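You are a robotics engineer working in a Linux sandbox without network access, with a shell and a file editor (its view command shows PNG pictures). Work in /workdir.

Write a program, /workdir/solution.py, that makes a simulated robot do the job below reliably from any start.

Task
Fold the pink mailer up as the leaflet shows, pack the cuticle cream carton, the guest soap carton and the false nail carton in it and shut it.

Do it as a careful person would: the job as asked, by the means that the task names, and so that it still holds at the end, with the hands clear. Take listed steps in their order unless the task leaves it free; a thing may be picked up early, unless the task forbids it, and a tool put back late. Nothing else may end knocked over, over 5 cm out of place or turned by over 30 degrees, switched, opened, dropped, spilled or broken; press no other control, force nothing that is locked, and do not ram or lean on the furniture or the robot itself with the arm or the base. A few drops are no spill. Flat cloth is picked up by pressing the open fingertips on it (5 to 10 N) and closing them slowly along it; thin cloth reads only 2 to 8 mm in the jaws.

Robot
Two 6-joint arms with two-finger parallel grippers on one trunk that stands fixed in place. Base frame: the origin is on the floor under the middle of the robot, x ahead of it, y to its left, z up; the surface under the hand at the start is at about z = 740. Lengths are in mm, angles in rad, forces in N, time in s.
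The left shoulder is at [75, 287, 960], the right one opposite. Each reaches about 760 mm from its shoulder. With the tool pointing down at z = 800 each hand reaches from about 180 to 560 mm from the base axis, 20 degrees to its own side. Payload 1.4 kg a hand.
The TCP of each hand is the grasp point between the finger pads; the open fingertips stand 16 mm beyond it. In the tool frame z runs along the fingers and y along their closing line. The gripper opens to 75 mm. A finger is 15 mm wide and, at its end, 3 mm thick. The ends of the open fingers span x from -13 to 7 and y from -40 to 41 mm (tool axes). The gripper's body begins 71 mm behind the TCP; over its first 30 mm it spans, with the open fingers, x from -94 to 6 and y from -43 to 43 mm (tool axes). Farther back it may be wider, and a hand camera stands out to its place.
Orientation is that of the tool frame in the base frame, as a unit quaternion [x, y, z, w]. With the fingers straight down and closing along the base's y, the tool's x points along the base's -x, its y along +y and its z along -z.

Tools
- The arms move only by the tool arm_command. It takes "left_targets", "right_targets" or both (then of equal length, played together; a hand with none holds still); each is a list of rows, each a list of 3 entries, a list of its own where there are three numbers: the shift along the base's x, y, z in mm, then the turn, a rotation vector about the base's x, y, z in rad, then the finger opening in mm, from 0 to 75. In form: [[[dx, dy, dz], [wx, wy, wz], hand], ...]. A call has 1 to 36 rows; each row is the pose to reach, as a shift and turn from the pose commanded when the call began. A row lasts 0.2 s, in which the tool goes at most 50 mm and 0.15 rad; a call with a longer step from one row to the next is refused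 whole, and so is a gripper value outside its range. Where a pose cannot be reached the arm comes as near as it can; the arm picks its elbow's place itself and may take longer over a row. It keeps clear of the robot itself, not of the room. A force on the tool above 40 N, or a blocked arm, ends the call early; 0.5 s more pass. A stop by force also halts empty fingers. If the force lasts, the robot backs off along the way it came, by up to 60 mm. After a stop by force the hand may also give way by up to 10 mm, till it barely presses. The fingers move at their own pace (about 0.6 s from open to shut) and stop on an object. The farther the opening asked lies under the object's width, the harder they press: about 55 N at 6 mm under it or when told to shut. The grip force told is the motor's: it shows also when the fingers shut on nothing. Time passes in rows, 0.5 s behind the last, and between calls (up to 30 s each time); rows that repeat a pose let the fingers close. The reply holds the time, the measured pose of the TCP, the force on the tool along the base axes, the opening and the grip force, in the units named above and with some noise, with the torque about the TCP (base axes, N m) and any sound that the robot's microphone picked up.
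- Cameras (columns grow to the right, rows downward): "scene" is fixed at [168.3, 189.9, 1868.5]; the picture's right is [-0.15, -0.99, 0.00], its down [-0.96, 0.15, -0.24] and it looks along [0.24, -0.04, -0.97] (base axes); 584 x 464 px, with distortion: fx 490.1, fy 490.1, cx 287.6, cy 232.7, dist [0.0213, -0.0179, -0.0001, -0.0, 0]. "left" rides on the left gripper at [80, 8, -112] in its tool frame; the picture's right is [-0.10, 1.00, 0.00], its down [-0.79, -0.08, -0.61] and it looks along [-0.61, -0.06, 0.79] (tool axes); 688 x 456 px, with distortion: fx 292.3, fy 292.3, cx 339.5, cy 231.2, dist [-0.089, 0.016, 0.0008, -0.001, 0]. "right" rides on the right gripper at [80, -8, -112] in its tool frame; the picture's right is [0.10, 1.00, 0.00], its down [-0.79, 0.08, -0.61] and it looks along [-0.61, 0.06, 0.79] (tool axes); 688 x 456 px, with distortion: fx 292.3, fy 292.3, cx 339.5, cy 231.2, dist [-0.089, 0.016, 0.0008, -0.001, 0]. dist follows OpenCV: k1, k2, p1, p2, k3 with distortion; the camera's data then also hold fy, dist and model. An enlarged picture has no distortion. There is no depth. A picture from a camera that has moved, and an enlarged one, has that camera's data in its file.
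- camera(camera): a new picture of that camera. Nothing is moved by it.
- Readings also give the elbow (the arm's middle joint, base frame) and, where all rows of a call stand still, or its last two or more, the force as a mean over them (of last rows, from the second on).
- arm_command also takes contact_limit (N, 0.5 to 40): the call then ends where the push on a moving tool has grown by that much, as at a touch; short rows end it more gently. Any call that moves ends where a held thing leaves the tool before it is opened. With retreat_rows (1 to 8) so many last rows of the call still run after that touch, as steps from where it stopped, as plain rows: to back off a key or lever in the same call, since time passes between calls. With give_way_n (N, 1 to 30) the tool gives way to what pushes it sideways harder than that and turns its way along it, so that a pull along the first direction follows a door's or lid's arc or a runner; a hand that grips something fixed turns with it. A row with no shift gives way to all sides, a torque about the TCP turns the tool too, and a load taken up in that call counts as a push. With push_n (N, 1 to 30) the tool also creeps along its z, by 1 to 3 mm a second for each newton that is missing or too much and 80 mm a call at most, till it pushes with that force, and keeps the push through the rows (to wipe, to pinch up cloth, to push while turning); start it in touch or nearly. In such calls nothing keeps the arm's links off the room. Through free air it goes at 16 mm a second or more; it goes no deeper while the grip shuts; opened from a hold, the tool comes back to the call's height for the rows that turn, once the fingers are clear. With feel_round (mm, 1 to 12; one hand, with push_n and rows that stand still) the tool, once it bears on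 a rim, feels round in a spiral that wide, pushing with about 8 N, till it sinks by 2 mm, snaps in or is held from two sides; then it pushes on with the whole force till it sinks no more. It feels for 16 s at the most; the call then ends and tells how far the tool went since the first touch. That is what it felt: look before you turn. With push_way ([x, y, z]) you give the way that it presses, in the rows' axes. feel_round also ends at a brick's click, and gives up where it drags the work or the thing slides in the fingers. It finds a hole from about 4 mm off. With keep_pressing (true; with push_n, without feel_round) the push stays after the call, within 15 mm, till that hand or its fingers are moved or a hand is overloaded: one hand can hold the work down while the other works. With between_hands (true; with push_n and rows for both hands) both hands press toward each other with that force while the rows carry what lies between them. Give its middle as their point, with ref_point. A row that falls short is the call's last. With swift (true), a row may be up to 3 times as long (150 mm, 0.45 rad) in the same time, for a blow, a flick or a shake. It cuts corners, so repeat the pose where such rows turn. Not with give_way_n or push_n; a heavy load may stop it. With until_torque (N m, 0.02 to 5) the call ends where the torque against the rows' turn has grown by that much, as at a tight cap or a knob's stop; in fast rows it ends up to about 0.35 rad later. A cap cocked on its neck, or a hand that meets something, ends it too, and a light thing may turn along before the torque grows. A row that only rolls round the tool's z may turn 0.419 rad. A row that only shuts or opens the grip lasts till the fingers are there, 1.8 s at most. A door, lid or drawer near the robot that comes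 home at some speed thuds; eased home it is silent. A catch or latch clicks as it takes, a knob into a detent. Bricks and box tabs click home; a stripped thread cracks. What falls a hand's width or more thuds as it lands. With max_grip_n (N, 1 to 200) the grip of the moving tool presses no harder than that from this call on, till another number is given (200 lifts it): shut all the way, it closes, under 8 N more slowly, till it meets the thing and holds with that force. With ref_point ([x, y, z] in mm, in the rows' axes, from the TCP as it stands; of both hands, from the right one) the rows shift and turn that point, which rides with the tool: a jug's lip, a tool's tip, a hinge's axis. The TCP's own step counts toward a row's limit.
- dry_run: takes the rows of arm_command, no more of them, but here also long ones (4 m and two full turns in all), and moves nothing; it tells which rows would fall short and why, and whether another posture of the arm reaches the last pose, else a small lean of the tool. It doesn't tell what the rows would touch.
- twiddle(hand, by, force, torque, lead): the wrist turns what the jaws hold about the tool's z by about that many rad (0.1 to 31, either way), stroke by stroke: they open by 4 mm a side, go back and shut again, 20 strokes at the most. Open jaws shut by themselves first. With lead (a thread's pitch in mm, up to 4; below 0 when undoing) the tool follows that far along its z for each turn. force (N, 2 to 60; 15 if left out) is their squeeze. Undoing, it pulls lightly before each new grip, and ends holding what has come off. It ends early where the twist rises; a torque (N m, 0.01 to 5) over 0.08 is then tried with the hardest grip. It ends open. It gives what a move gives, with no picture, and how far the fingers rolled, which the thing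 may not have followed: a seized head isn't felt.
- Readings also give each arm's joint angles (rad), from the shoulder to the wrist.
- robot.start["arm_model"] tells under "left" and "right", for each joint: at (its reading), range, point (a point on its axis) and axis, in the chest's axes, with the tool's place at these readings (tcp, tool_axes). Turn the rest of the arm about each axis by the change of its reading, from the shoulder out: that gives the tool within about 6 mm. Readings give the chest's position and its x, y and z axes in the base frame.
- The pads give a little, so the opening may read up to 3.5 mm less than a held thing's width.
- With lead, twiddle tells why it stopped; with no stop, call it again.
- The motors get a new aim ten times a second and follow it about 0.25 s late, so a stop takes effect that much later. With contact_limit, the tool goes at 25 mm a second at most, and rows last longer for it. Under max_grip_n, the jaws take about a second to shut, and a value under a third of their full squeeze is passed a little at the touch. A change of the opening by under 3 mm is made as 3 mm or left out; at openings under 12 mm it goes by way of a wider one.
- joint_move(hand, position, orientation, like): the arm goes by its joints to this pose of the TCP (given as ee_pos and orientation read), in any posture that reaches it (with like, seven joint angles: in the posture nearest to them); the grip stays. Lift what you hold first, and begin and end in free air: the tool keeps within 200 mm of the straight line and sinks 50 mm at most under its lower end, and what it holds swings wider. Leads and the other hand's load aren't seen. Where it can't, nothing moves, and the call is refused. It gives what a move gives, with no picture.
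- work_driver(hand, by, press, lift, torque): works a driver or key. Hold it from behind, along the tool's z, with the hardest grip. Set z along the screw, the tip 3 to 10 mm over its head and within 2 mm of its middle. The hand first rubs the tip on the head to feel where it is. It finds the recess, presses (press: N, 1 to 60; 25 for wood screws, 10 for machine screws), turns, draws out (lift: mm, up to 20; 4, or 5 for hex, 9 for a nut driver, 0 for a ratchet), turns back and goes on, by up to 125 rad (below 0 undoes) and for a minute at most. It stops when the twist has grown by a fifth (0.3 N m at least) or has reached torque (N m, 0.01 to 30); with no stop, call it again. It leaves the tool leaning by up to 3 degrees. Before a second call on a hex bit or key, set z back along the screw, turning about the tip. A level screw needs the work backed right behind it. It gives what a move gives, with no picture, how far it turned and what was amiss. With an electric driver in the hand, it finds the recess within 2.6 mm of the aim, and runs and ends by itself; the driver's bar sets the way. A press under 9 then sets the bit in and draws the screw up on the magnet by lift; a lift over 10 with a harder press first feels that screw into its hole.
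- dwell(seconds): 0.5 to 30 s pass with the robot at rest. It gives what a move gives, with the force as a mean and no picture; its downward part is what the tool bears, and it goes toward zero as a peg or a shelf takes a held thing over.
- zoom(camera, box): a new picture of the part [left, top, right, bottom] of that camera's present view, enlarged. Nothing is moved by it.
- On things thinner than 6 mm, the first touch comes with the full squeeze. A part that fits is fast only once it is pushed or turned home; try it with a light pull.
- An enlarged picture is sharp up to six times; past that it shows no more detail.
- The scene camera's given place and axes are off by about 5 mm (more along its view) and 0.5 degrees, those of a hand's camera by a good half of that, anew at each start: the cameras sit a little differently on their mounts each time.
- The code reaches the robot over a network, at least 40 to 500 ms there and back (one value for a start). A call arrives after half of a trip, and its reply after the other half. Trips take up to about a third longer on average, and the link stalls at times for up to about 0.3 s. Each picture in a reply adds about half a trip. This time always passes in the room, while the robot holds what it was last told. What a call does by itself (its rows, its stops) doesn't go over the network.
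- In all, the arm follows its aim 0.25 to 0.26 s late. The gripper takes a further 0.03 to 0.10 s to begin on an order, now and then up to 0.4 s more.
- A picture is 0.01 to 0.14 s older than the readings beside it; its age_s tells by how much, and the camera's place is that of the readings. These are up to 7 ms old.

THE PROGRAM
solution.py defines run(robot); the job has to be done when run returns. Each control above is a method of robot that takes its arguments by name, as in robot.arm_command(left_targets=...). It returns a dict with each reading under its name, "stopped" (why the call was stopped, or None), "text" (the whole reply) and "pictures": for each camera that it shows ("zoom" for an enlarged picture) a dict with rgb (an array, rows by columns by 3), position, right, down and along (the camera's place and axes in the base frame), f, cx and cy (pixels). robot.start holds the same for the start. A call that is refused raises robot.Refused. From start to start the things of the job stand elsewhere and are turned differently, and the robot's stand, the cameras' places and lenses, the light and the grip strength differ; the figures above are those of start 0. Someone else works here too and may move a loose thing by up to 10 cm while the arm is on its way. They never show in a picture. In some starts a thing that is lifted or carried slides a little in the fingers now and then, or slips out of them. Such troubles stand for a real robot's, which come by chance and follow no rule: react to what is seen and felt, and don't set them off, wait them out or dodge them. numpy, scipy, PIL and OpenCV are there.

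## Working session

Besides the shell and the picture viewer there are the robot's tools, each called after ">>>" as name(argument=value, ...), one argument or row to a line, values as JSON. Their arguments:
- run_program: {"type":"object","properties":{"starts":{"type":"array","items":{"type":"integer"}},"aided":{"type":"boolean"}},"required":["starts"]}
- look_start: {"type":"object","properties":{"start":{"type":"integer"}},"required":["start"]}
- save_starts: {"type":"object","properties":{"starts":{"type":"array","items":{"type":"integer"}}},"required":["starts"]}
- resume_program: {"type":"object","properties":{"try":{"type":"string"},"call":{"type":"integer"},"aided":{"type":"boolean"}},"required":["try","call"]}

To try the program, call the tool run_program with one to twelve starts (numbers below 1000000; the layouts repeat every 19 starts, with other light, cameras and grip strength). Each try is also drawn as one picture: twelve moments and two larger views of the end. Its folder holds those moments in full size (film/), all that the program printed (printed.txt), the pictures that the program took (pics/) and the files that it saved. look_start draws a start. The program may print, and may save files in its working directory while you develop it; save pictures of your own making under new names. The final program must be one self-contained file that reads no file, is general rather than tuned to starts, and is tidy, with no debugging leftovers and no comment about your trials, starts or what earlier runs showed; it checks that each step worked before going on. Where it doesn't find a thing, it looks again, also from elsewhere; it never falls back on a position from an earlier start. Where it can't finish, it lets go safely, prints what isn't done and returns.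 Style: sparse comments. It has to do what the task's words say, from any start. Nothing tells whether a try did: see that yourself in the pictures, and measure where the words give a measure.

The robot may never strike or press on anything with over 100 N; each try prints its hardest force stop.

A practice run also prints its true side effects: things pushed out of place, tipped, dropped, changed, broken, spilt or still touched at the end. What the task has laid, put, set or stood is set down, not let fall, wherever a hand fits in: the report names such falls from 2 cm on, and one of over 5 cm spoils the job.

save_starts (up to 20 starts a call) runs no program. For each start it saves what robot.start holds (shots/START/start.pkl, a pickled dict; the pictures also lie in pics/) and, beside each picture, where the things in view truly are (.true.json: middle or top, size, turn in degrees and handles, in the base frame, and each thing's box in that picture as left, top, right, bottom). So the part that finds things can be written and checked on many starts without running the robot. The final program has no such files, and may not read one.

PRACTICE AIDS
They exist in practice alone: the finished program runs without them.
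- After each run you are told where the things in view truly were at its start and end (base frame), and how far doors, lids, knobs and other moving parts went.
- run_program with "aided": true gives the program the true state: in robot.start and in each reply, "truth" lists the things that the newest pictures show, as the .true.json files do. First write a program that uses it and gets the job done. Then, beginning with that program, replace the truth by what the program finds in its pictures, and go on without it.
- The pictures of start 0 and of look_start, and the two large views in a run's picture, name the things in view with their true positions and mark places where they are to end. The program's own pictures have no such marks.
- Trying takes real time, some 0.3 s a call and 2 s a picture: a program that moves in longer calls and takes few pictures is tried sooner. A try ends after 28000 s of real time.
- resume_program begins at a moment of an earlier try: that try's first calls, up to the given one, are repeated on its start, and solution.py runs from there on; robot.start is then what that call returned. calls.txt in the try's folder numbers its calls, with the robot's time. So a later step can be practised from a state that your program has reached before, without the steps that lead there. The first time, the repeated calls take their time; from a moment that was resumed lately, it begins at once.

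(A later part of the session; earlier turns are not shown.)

```bash
cd /workdir; ls dev; wc -l dev/c*.py; cat dev/c0_base.py dev/c1_arm.py
```

```text
c0_base.py
c1_arm.py
c2_blank.py
c3_world.py
c4_room.py
c5_carton.py
c6_bench.py
c7_strokes.py
c8_job.py
dev.py
ed.py
lg.sh
mk.sh
mont.py
old
pv.sh
sum.py
tr.sh
   76 dev/c0_base.py
  287 dev/c1_arm.py
  207 dev/c2_blank.py
  255 dev/c3_world.py
   86 dev/c4_room.py
   74 dev/c5_carton.py
  343 dev/c6_bench.py
  160 dev/c7_strokes.py
  491 dev/c8_job.py
 1979 total
"""Folds the pink mailer, packs the three cartons in it and shuts it."""
import heapq
import re
from contextlib import contextmanager, suppress
from itertools import product

import cv2
import numpy as np
from scipy.spatial.distance import cdist
from scipy.spatial.transform import Rotation as Rot

TABLE = 740.0
BOARD = 2.8
X, Y, UP = np.eye(3)
DOWN = np.diag([-1.0, 1.0, -1.0])
SIDE = {1: 'L', -1: 'R'}


class Failed(Exception):
    """A step that could not be done."""


class Blocked(Failed):
    """A move that the robot cut short."""


def vec(*values):
    return np.array(values, float)


def norm(v):
    return np.linalg.norm(v, axis=-1)


def unit(v):
    return v / (norm(v)[..., None] + 1e-9)


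def turn(axis, degrees):
    return Rot.from_rotvec(axis * np.radians(degrees)).as_matrix()


def rv(rotvec):
    return Rot.from_rotvec(rotvec).as_matrix()


def log(R):
    return Rot.from_matrix(R).as_rotvec()


def rz(degrees):
    c, s = np.cos(np.radians(degrees)), np.sin(np.radians(degrees))
    return np.array([[c, -s, 0], [s, c, 0], [0, 0, 1]])


def heading(degrees):
    return rz(degrees)[:, 0]


def bearing(v):
    return np.degrees(np.arctan2(v[1], v[0]))


def wrap(degrees):
    return (degrees + 180) % 360 - 180


def ramp(value, start, end):
    return float(np.clip((value - start) / (end - start), 0, 1))


def aimed(facing=0.0, ahead=0.0, left=0.0):
    """A hand whose camera is opposite to `facing`, its fingertips swung ahead and to the left."""
    return rz(facing) @ turn(Y, -ahead) @ turn(X, left) @ DOWN


class Chain:
    """An arm's kinematics in closed form: a swivel, three pitch joints, a wrist swing and a roll."""

    STRAIGHT = 0.3

    def __init__(self, model, chest):
        joints = [0, 1, 3, 4, 5, 6]
        at, limits, point, axis = (np.array(model[k], float)[joints] for k in ('at', 'range', 'point', 'axis'))
        point, tcp = point + chest, np.add(model['tcp'], chest)
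        R = Rot.from_matrix(np.transpose(model['tool_axes'])).as_matrix()
        self.foot = point[0] * (1, 1, 0)
        swivel = bearing(axis[1]) - 90
        radial = heading(swivel)
        wrist = point[5] + axis[5] * ((point[4] - point[5]) @ axis[5])
        self.tool = (tcp - wrist) @ R
        wrist_angles = Rot.from_matrix(rz(-swivel) @ R @ DOWN).as_euler('YXZ')
        plane = [(p - self.foot) @ radial - 1j * p[2] for p in (*point[1:4], wrist)]
        self.shoulder, self.links = plane[0], np.diff(plane)
        self.links[2] *= np.exp(-1j * wrist_angles[0])
        self.bend = np.angle(self.links[1] / self.links[0])
        self.zero = vec(np.radians(swivel), 0, 0, *wrist_angles)
        sign = np.sign([axis[0, 2], 1, 1, 1, axis[4] @ radial, -axis[5] @ R[:, 2]])
        self.limits = np.sort(self.zero[:, None] + sign[:, None] * (limits - at[:, None]), axis=1)
        self.limits[2] = self.STRAIGHT - self.bend, 2.98 - at[2]

    def fk(self, q):
        """Tool position and rotation, and a point on and the direction of each joint axis."""
        pitch = np.cumsum(q[1:4])
        plane = self.shoulder + np.cumsum([0, *(self.links * np.exp(1j * pitch))])
        swivel = rz(np.degrees(q[0]))
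        points = self.foot + np.outer(plane.real, swivel[:, 0]) - np.outer(plane.imag, UP)
        R = swivel @ Rot.from_euler('YXZ', [pitch[2], q[4], q[5]]).as_matrix() @ DOWN
        swing = swivel[:, 0] * np.cos(pitch[2]) - UP * np.sin(pitch[2])
        axes = np.array([UP, *[swivel[:, 1]] * 3, swing, -R[:, 2]])
        return points[3] + R @ self.tool, R, np.array([self.foot, *points, points[3]]), axes

    def ik(self, p, R):
        wrist = p - R @ self.tool - self.foot
        swivel = bearing(wrist)
        pitch, swing, roll = Rot.from_matrix(rz(-swivel) @ R @ DOWN).as_euler('YXZ')
        span = np.hypot(*wrist[:2]) - 1j * wrist[2] - self.shoulder - self.links[2] * np.exp(1j * pitch)
        a, b = abs(self.links[:2])
        elbow = np.arccos(np.clip((abs(span) ** 2 - a * a - b * b) / (2 * a * b), -1, 1)) - self.bend
        upper = np.angle(span / (self.links[0] + self.links[1] * np.exp(1j * elbow)))
        return vec(np.radians(swivel), upper, elbow, pitch - upper - elbow, swing, roll)

    def slack(self, q):
        return np.minimum(q - self.limits[:, 0], self.limits[:, 1] - q)


class Pose:
    """Where a fingertip is to be: finger 0 is the middle, +1 and -1 the pads on either side."""

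    def __init__(self, tip, R, grip=0.0, finger=0, force=(0, 0, 0), squeeze=0.0):
        self.tip, self.R, self.grip, self.finger = np.array(tip, float), R, grip, finger
        self.force, self.squeeze = np.array(force, float), squeeze

    @property
    def offset(self):
        return vec(0, self.finger * self.grip / 2, 18)

    @property
    def tcp(self):
        return self.tip - self.R @ self.offset

    def resting(self):
        """Raised so that the fingertip's lowest corner is at the height given for the tip."""
        sides = [self.finger * 3, 0] if self.finger else [-3 - self.grip / 2, 3 + self.grip / 2]
        return self.but(-UP * min(self.R[2] @ (x, y, 0) for x in (-4, 6) for y in sides))

    def but(self, shift=(0, 0, 0), **changes):
        return Pose(**{**vars(self), 'tip': self.tip + shift, **changes})

    def toward(self, other, share):
        def mix(a, b):
            return a + (b - a) * share
        return Pose(mix(self.tip, other.tip), rv(log(other.R @ self.R.T) * share) @ self.R,
                    mix(self.grip, other.grip), mix(self.finger, other.finger), mix(self.force, other.force),
                    other.squeeze)


class Arm:
    """One arm with the errors of its readings: joint zeros, sag, the base's place, the camera's, and its reach."""

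    GIVE = 1e-3 / vec(330, 330, 330, 17, 11.5, 11.5)
    FLEX = 1e-3 / 1100
    FRICTION = np.radians([0.12, 0.15, 0.15, 0.33, 0.33, 0.4])
    PLAY = np.radians(0.08)
    SPREAD = np.r_[np.radians([1, 1, 1, 2.5, 1.5, 2.5]), [1e-5] * 2, np.radians([0.8] * 3), [8] * 3,
                   np.radians([0.4] * 3), [2.5] * 3, 15]

    def __init__(self, name, start):
        self.name = name
        self.chain = Chain(start['arm_model'][name], vec(*start['chest position']).round(-1))
        self.error = np.zeros(len(self.SPREAD))
        self.lead = np.zeros(6)
        self.read(start)
        self.let_rest()
        self.goal = self.now(Pose(UP, DOWN, self.opening))
        self.trail = []

    def read(self, reply):
        self.p = vec(*reply[self.name + '_ee_pos'])
        self.R = Rot.from_quat(reply[self.name + '_orientation']).as_matrix()
        self.opening = reply[self.name + '_opening']
        self.felt = vec(*reply[self.name + '_contact_force'])
        self.q = self.chain.ik(self.p, self.R)

    def let_rest(self, force=(0, 0, 0)):
        """The reading tells what the motors were last told, but for friction and for a push that they keep up."""
        self.told = self.chain.fk(self.q + self.lead + self.GIVE * self.torque(self.q, Pose(UP, DOWN, force=force)))[:2]

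    def relax(self, force=(0, 0, 0)):
        self.let_rest(force)
        self.goal = self.now()

    def narrow(self):
        """A joint meets its stop early by the error of its zero, and a short arm is straight early."""
        self.chain.limits -= np.c_[np.minimum(self.error[:6], 0), np.maximum(self.error[:6], 0)]
        self.chain.limits[2, 0] = Chain.STRAIGHT - self.chain.bend - 0.01 * min(self.error[20], 0)

    def levers(self, q):
        p, _, points, _ = self.chain.fk(q)
        return (p - points[1:3]) @ heading(np.degrees(q[0])) - 300

    def stretch(self, q, points):
        return unit(points[3] - points[1]) / (1 + ((q[2] + self.chain.bend) / 0.5) ** 2)

    def true(self, read):
        q = read + self.error[:6] + self.PLAY * -self.lead / self.FRICTION
        q[1:3] += self.error[6:8] * self.levers(q)
        p, R, points, _ = self.chain.fk(q)
        p = p + self.error[20] * self.stretch(read, points)
        base, pivot = rv(self.error[8:11]), self.chain.foot + UP * 900
        return base @ (p - pivot) + pivot + self.error[11:14], base @ R

    def twists(self, eye, eye_axes):
        """How each error turns and shifts the hand's camera."""
        _, _, points, axes = self.chain.fk(self.q)
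        turn = np.r_[axes, axes[1:3] * self.levers(self.q)[:, None], np.eye(3), np.zeros((3, 3)),
                     eye_axes.T, np.zeros((4, 3))]
        about = np.r_[points, points[1:3], [self.chain.foot + UP * 900] * 6, [eye] * 7]
        shift = np.cross(about, turn)
        shift[11:14], shift[17:20], shift[20] = np.eye(3), eye_axes.T, self.stretch(self.q, points)
        return np.c_[turn, shift]

    def eye(self, p, R):
        """The true place of the camera that is read at p, R."""
        tcp, tool = self.true(self.q - self.FLEX * self.torque(self.q, self.goal))
        fix = tool @ self.R.T
        return tcp + fix @ (p - self.p + R @ self.error[17:20]), fix @ R @ rv(self.error[14:17])

    def now(self, like=None):
        """The true present pose, told by the same fingertip as the goal."""
        like = like or self.goal
        p, R = self.true(self.q - self.FLEX * self.torque(self.q, like))
        return like.but(tip=p + R @ like.offset, R=R, force=(0, 0, 0))

    def torque(self, q, pose):
        p, R, points, axes = self.chain.fk(q)
        return np.cross(axes, p + R @ pose.offset - points) @ pose.force

    def joints(self, pose):
        p, R = pose.tcp, pose.R
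        for _ in range(3):
            q = self.chain.ik(p, R)
            true_p, true_R = self.true(q)
            p, R = p + pose.tcp - true_p, pose.R @ true_R.T @ R
        return self.chain.ik(p, R)

    def reaches(self, *poses, slack=0.03):
        return all(self.chain.slack(self.joints(pose)).min() > slack for pose in poses)

    def leaned(self, pose):
        """The pose with the fingers swung outward as far as it takes to reach it."""
        axis = np.cross(heading(bearing(pose.tip - self.chain.foot)), UP)
        for lean in range(0, 65, 3):
            tried = pose.but(R=turn(axis, lean) @ pose.R)
            if self.chain.slack(self.joints(tried))[:4].min() > 0.05:
                return tried
        return pose

    def rows(self, poses):
        """Rows that lead the soft joints through the poses, ahead by their friction and the force."""
        out = []
        (p0, R0), before = self.told, self.joints(self.goal)
        for pose in poses:
            q = self.joints(pose)
            self.lead = np.clip(self.lead + 3 * (q - before), -self.FRICTION, self.FRICTION)
            before = q
            p, R = self.chain.fk(q + self.lead + (self.GIVE + self.FLEX) * self.torque(q, pose))[:2]
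            shift, spin = p - self.told[0], log(R @ self.told[1].T)
            share = 1 / max(1, norm(shift) / 49, norm(spin) / 0.145)
            p, R = self.told = self.told[0] + share * shift, rv(share * spin) @ self.told[1]
            out.append([(p - p0).tolist(), log(R @ R0.T).tolist(), float(np.clip(pose.grip - pose.squeeze, 0, 75))])
        self.goal = poses[-1]
        return out


class Arms:
    """Both arms, moved in true coordinates."""

    def __init__(self, robot):
        self.robot = robot
        self.left, self.right = self.both = Arm('left', robot.start), Arm('right', robot.start)
        self.clicks = 0

    def call(self, control, **arguments):
        try:
            reply = getattr(self.robot, control)(**arguments)
        except self.robot.Refused as refusal:
            raise Failed(f'the robot refused: {refusal}') from None
        if 'left_ee_pos' in reply:
            for arm in self.both:
                arm.read(reply)
        self.clicks += len(re.findall(r'heard.*click', reply['text']))
        return reply

    def move(self, paths, speed=35.0, **options):
        """Plays {arm: poses}, speed in mm a row."""
        steps = {}
        for arm, path in paths.items():
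            steps[arm] = []
            for at, pose in zip([arm.goal, *path], path):
                n = int(np.ceil(max(norm(pose.tcp - at.tcp) / speed, norm(pose.force - at.force) / 3, 0.5,
                                    norm(log(pose.R @ at.R.T)) / min(0.11, 0.015 * speed))))
                steps[arm] += [at.toward(pose, (i + 1) / n) for i in range(n)]
            if not arm.reaches(*steps[arm], slack=0):
                raise Failed(f'the {arm.name} hand cannot reach {path[-1].tip.round()}')
        count = max(map(len, steps.values()))
        first = 0
        while first < count:
            rows = range(first, min(count, first + 36))
            parts = {arm: [poses[min(i, len(poses) - 1)] for i in rows] for arm, poses in steps.items()}
            before = [(arm.told, arm.goal) for arm in parts]
            try:
                targets = {arm.name + '_targets': arm.rows(part) for arm, part in parts.items()}
                reply = self.call('arm_command', **targets, **options)
            except Failed:
                for arm, state in zip(parts, before):
                    arm.told, arm.goal = state
                raise
            stop = reply['stopped'] or ''.join(re.findall(r'.*out of reach.*', reply['text']))
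            row = re.search(r'row (\d+)', stop)
            played = int(row[1]) if row else len(rows)
            for arm, part in parts.items():
                arm.trail += part[:played]
            first += played
            if reply['stopped']:
                self.take_up(steps, stop)
                first = min(first, count - 1)
            elif stop:
                for arm in parts:
                    arm.relax(arm.trail[-1].force)
            if stop and 'left the tool' not in stop:
                raise Blocked(stop)

    def take_up(self, moving, stop):
        """After a stop the arms that moved rest where they are; the other is told again if it has given way."""
        for arm in moving:
            arm.lead = np.zeros(6)
            arm.relax()
        for arm in self.both:
            goal, push = arm.goal, -UP * max(arm.felt[2], 0)
            if arm not in moving and (arm.name in stop or push[2] > goal.force[2] / 2):
                arm.relax(push)
                arm.goal.force = push
                self.move({arm: [goal]})

    def swing(self, ways):
        """Takes the hands along {arm: stations} by turning each joint evenly."""
        paths = {arm: [] for arm in ways}
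        for arm, way in ways.items():
            arm.relax()
            arm.trail = [arm.goal]
            for start, end in zip([arm.goal, *way], way):
                a, b = arm.joints(start), arm.joints(end)
                for share in np.linspace(0, 1, int(abs(b - a).max() / 0.09) + 2)[1:]:
                    (p, R), pose = arm.true(a + share * (b - a)), start.toward(end, share)
                    paths[arm].append(pose.but(tip=p + R @ pose.offset, R=R))
                paths[arm].append(end)
            paths[arm].append(way[-1])
        self.move(paths, 45)
        for arm in ways:
            arm.trail = [arm.goal]
```

```bash
cd /workdir; cat dev/c6_bench.py
```

```text
class Hand:
    """One hand, moved in the mailer's axes."""

    def __init__(self, bench, arm, home, lookouts):
        self.bench, self.arms, self.arm, self.home, self.lookouts = bench, bench.arms, arm, home, lookouts
        self.name, self.pinching = arm.name, False

    @property
    def other(self):
        return self.bench.right if self is self.bench.left else self.bench.left

    @property
    def holding(self):
        return self.pinching or self.arm.goal.force.any()

    @property
    def goal(self):
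        return self.bench.unplaced(self.arm.goal)

    def now(self, like=None):
        return self.bench.unplaced(self.arm.now(like and self.bench.placed(like)))

    def placed(self, pose):
        return self.arm.leaned(self.bench.placed(pose))

    def reaches(self, *poses):
        return self.arm.reaches(*map(self.placed, poses))

    def move(self, *poses, speed=35.0, **options):
        self.arms.move({self.arm: list(map(self.placed, poses))}, speed, **options)

    def track(self, poses, speed, every=2, limit=14):
        """Follows the poses, making up on the way for what the soft joints lose sideways."""
        extra = np.zeros(3)
        for i in range(0, len(poses), every):
            part = poses[i:i + every]
            self.move(*(pose.but(extra) for pose in part), speed=speed)
            extra += 0.7 * (part[-1].tip - self.now().tip) * (1, 1, 0)
            extra *= limit / max(limit, norm(extra))

    def settle(self):
        """Brings a hand that touches nothing onto its goal."""
        arm = self.arm
        for _ in range(3):
            if not 1 < norm(arm.now().tip - arm.goal.tip) < 15:
                break
            arm.told = arm.chain.fk(arm.chain.ik(*arm.told) - 0.7 * (arm.joints(arm.goal) - arm.q))[:2]
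            self.arms.move({arm: [arm.goal]})

    def go(self, pose, load=False):
        self.arms.swing({self.arm: Room(self, load).way(self.placed(pose))})

    def approach(self, pose):
        """Goes to a pose short of the mailer and looks that the mailer is still there."""
        self.free()
        if not self.other.holding:
            self.other.park()
        for _ in range(3):
            self.go(pose)
            self.bench.look(self)
            if norm(self.now().tip - pose.tip) < 15:
                self.move(pose, pose)
                return self.settle()
        raise Failed('the mailer does not stay in its place')

    def land(self, pose, newtons):
        """Sets the fingertips down where the pose says and presses."""
        self.move(pose.but(UP * 8), pose.but(UP * 8))
        self.settle()
        free = max(self.arm.felt[2], 0)
        self.move(pose.but(UP * 2), pose, speed=3)
        for _ in range(10):
            if self.arm.felt[2] > free + 6:
                tip = self.now(pose.but(force=-UP * self.arm.felt[2])).tip
                return self.move(pose.but(tip=tip, force=-UP * newtons))
            self.move(self.goal.but(-UP * 1.5))
        raise Failed(f'the {self.name} hand finds nothing to press on')

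    def insist(self, way, **options):
        """Pushes on along a way until the fingertip has got as far as its goal."""
        target = self.goal.tip
        for _ in range(3):
            short = (target - self.now().tip) @ way
            if short > 1:
                self.move(self.goal.but(way * min(short, 8)), **options)

    def bear(self):
        """Makes the push that is felt as hard as the one that is meant."""
        for _ in range(3):
            excess = norm(self.arm.felt) - norm(self.goal.force)
            if not -5 < excess < 3:
                self.move(self.goal.but(UP * np.clip(excess / 6, -1.2, 2)))

    def hold(self, pose, newtons):
        """Holds the mailer down with the fingertips."""
        pose = pose.resting()
        if not self.holding or norm(self.goal.tip - pose.tip) > 25:
            self.approach(pose.but(UP * 45))
            self.land(pose, newtons)
        self.bear()

    def pinch(self, pose, newtons, openings):
        """Takes a wall between the fingers from above."""
        self.approach(pose.but(UP * 50))
        self.move(pose, speed=10)
        self.settle()
        self.pinching = True
        self.move(*[pose.but(grip=0)] * 6, max_grip_n=newtons)
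        if not openings[0] <= self.arm.opening <= openings[1]:
            raise Failed(f'the {self.name} hand has missed the wall')

    def leave(self, *shifts, speed=20, **changes):
        """Eases off whatever the fingers touch and draws back by the shifts."""
        at = self.now()
        self.move(at, *(at.but(shift, **changes) for shift in shifts), speed=speed)
        self.arm.relax()

    def free(self):
        if self.pinching:
            self.move(self.now().but(grip=0), *[self.now().but(grip=34)] * 3)
            self.pinching = False
            self.leave(vec(-5, 0, 15), vec(-12, 0, 46), vec(-40, 0, 52))
        elif self.holding:
            self.leave(UP * 45)

    def back_out(self):
        """Returns to free air the way it came."""
        trail = [pose.but(force=(0, 0, 0), squeeze=0) for pose in self.arm.trail[::-1]]
        if trail and not self.pinching:
            self.arms.move({self.arm: trail[:-1:2] + trail[-1:]}, 20)
            self.arm.let_rest()
            self.arm.trail = []

    def park(self):
        self.free()
        if norm(self.arm.goal.tip - self.home.tip) > 40:
            self.go(self.bench.unplaced(self.home))


class Bench(World):
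    """The two hands at the table, with the mailer and the cartons."""

    def __init__(self, robot):
        super().__init__(robot)
        self.left = Hand(self, self.arms.left, Pose((230, 600, 930), aimed(60), 75),
                         [Pose((-55, 90, 125), aimed(-10, 15)), Pose((-10, 190, 110), aimed(-45, 10)),
                          Pose((-50, -10, 170), aimed(10, 10))])
        self.right = Hand(self, self.arms.right, Pose((290, -420, 930), aimed(-25), 75),
                          [Pose((-45, -100, 120), aimed(40, 20)), Pose((10, -160, 100), aimed(85, 20)),
                           Pose((-70, -40, 150), aimed(30, 30))])
        self.cartons = [Carton('cuticle cream carton', 'green', (90, 26, 18)),
                        Carton('guest soap carton', 'orange', (56, 36, 17)),
                        Carton('false nail carton', 'purple', (75, 34, 16))]
        self.tray = np.zeros((0, 3))

    def placed(self, pose):
        Z = rz(self.place[2])
        return pose.but(tip=self.point(pose.tip), R=Z @ pose.R, force=Z @ pose.force)

    def unplaced(self, pose):
        Z = rz(-self.place[2])
        return pose.but(tip=self.local(pose.tip), R=Z @ pose.R, force=Z @ pose.force)

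    def from_above(self):
        return self.view('scene', self.point(vec(40, 0, 40)), 260)

    def look(self, *hands):
        """Brings the estimate up to date; where the mailer is not as thought, looks for it afresh."""
        views = [self.view(hand.name) for hand in hands] + [self.from_above()]
        if not self.observe(views):
            self.doubt(15, **{name: 12 for name in BLANK.index if self.spread(name)})
            if not self.observe(views) and not (self.find() and self.observe(views)):
                raise Failed('the mailer cannot be made out')
        for hand in hands:
            hand.arm.goal = hand.arm.now()
        return views

    def survey(self, hand, *names):
        """Looks from one place after another until these hinges are known."""
        seen, spin = False, rz(np.clip(wrap(self.place[2]), -35, 35) - self.place[2])
        for pose in hand.lookouts:
            if seen and all(self.spread(name) < 4 for name in names):
                break
            pose = pose.but(tip=spin @ pose.tip, R=spin @ pose.R)
            placed = hand.placed(pose)
            if hand.arm.reaches(placed) and (Room(hand).gaps(hand.arm.joints(placed), 0) > (10, 10, 10, 35)).all():
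                try:
                    hand.go(pose)
                    seen = self.look(hand)
                except Failed:
                    hand.back_out()
        if not seen:
            hand.park()
            self.look()

    @contextmanager
    def folding(self, hand, spread, expected, mm=3, **disturbed):
        """Round a stroke: its hinges are looked at afterwards, between where they were and where they should be."""
        try:
            yield
        except Failed:
            self.seen[[3 + BLANK.index[name] for name in expected]] = list(expected.values())
            raise
        self.expect(spread, **expected)
        self.doubt(mm, **disturbed)
        self.survey(hand, *list(expected)[:2])

    def calibrate(self, hand, stations):
        """Learns an arm's errors from pictures of the flat mailer."""
        hand.other.park()
        for shift, angles in stations:
            pose = self.unplaced(Pose(self.point(0 * X) + shift, aimed(*angles)))
            if hand.reaches(pose):
                hand.go(pose)
                hand.move(pose)
                self.observe([self.view(hand.name)], search=False)
                hand.arm.goal = hand.arm.now()
        hand.park()
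        if not self.observe([self.from_above()], search=False):
            raise Failed('the mailer was moved while it was measured')

    def seek(self, carton):
        """Finds a carton that is not where it was last seen."""
        near = vec(400, -150, TABLE) if carton.p is None else carton.p
        self.right.park()
        if carton.locate(self.view('scene', near, 330)):
            return
        for x, y in ((270, -250), (400, -130), (430, -330), (270, -70), (330, 150)):
            self.right.go(self.unplaced(Pose((x, y, TABLE + 230), aimed(bearing((x - 60, y + 300))), 75)))
            if carton.locate(self.view('right')) or carton.locate(self.view('scene', near, 330)):
                return
        raise Failed(f'the {carton.name} cannot be found')

    def find_cartons(self):
        """The cartons lie in a row across the middle of their tray, which tells where that is."""
        for carton in self.cartons:
            self.seek(carton)
        middle = np.median([carton.p for carton in self.cartons], axis=0)
        R = min(self.cartons, key=lambda carton: norm(carton.p - middle)).R
        self.tray = middle + np.array(list(product((-80, 0, 80), (-100, 0, 100), (0,)))) @ R.T

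    def site(self, hand, x, y, yaw, gap):
        """A place as that hand's arm reads it, shifted to the left until the tray is this far to its right."""
        q = hand.arm.chain.ik(vec(x, y, TABLE), DOWN)
        x, y, _ = (x, y, 0) + hand.arm.true(q)[0] - hand.arm.chain.fk(q)[0]
        points = (self.tray - (x, y, 0)) @ rz(yaw)
        need = points[:, 1] + gap - np.maximum(abs(points[:, 0]) - 60, 0)
        return vec(x, y + np.clip(need.max() / heading(yaw)[0], 0, 70), yaw)

    def off(self, site, mm, degrees):
        return norm(site[:2] - self.place[:2]) > mm or abs(wrap(site[2] - self.place[2])) > degrees

    def outward(self, hand, p):
        """A hand that faces away from its shoulder."""
        return aimed(bearing(self.point(p) - hand.arm.chain.foot) - self.place[2])

    def drag(self, shift):
        """Slides the mailer over the table under a fingertip."""
        hand, spot = self.left, vec(-14, 0, BOARD)
        on = Pose(spot, aimed(90) if self['back'] > 45 else self.outward(hand, spot))
        hand.approach(on.but(UP * 80 if self['front'] > 45 else UP * 40))
        hand.land(on, 7)
        shift = rz(-self.place[2]) @ np.r_[shift, 0]
        pull, push = hand.goal.but(force=unit(shift) * 4 - UP * 7), dict(push_n=7, push_way=[0, 0, -1])
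        hand.move(pull, pull.but(shift), speed=12, **push)
        hand.insist(unit(shift), **push)
        moved = hand.now().tip - pull.tip
        hand.leave(UP * 80)
        self.place[:2] = self.point(moved)[:2]
        self.doubt(8)

    def swivel(self, degrees, middle):
        """Turns the mailer by pushing an edge that lies flat, so that its middle stays near a place."""
        hand, s = self.left, np.sign(degrees)
        centre, options = X * 50, []
        for panel, edge, way in (('innerL', vec(s * 46, 200, 0), -s * X), ('innerR', vec(-s * 46, -200, 0), s * X),
                                 ('flap', vec(240, -s * 72, 0), s * Y)):
            lever = edge - centre - way * ((edge - centre) @ way)
            pivot = centre - lever * (125 / norm(lever)) ** 2
            for share in (1, 0.6, 0.3):
                path = [Pose(pivot + rz(a) @ (edge - 6 * way - pivot), self.outward(hand, edge),
                             force=2.5 * (rz(a) @ way - UP)) for a in np.linspace(0, share * degrees, 8)]
                drift = norm(self.point(pivot + rz(share * degrees) @ (centre - pivot))[:2] - middle)
                if (self.on(panel, *edge)[2] < 4 and hand.reaches(*path)
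                        and all(self.point(pose.tip)[0] > 280 for pose in path)):
                    lean = max(norm(log(hand.placed(pose).R @ self.placed(pose).R.T)) for pose in path)
                    options.append((drift + 200 * (lean - share), share * degrees, pivot, way, path))
        if not options:
            raise Failed('no edge of the mailer can be pushed')
        _, degrees, pivot, way, path = min(options, key=lambda option: option[0])
        on = path[0].but(-10 * way, force=(0, 0, 0))
        hand.approach(on.but(UP * 40))
        hand.land(on, 3)
        hand.move(*(pose.but(UP * hand.goal.tip[2]) for pose in path), speed=8, push_n=3, push_way=[0, 0, -1])
        hand.leave(UP * 70 - rz(degrees) @ way * 10)
        self.place[:] = *self.point(pivot - rz(degrees) @ pivot)[:2], self.place[2] + degrees
        self.doubt(12)

    def lay(self, site, mm=22, degrees=6):
        """Brings the mailer to a site by pushing and dragging it."""
        for _ in range(14):
            if not self.off(site, mm, degrees):
                return
            mm, degrees = 7, 3
            self.right.park()
            angle = wrap(site[2] - self.place[2])
            middle = site[:2] + heading(site[2])[:2] * 50 + (vec(10, 50) if abs(angle) > 25 else 0)
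            away = middle - self.point(X * 50)[:2]
            if abs(angle) > degrees and norm(away) < 70:
                self.swivel(np.clip(angle, -40, 40), middle)
            else:
                self.drag(away if abs(angle) > degrees else site[:2] - self.place[:2])
            self.survey(self.left)
        raise Failed('the mailer cannot be brought within reach')

    def carry(self, site):
        """Has the left hand hold the mailer at a site by its finished wall, or by the front once the wing is over that."""
        hand = self.left
        for _ in range(4):
            if not hand.pinching and self['wingL'] > 30:
                hand.pinch(Pose((-51.5, 5, 24), aimed(-90, 20, -2), 22), 30, (0, 6))
            elif not hand.pinching:
                hand.pinch(Pose((-27, 85, 34), aimed(0, 18), 34), 25, (6, 13))
            at, far, opening = hand.now().but(grip=0), self.off(site, 12, 4), hand.arm.opening
            if far:
                self.right.park()
                hand.move(at, at.but(UP * 12), speed=12)
                self.place[:] = site
                hand.move(at.but(UP * 12), speed=12)
                hand.land(at.but(UP * 3), 20)
                self.doubt(5)
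            elif not hand.goal.force.any():
                hand.move(at.but(force=-UP * 20), speed=3)
            hand.bear()
            if not far:
                return
            if hand.arm.opening < opening - 1.5:
                hand.free()
                self.doubt(25)
            self.look()
        raise Failed('the mailer cannot be carried to its place')
```

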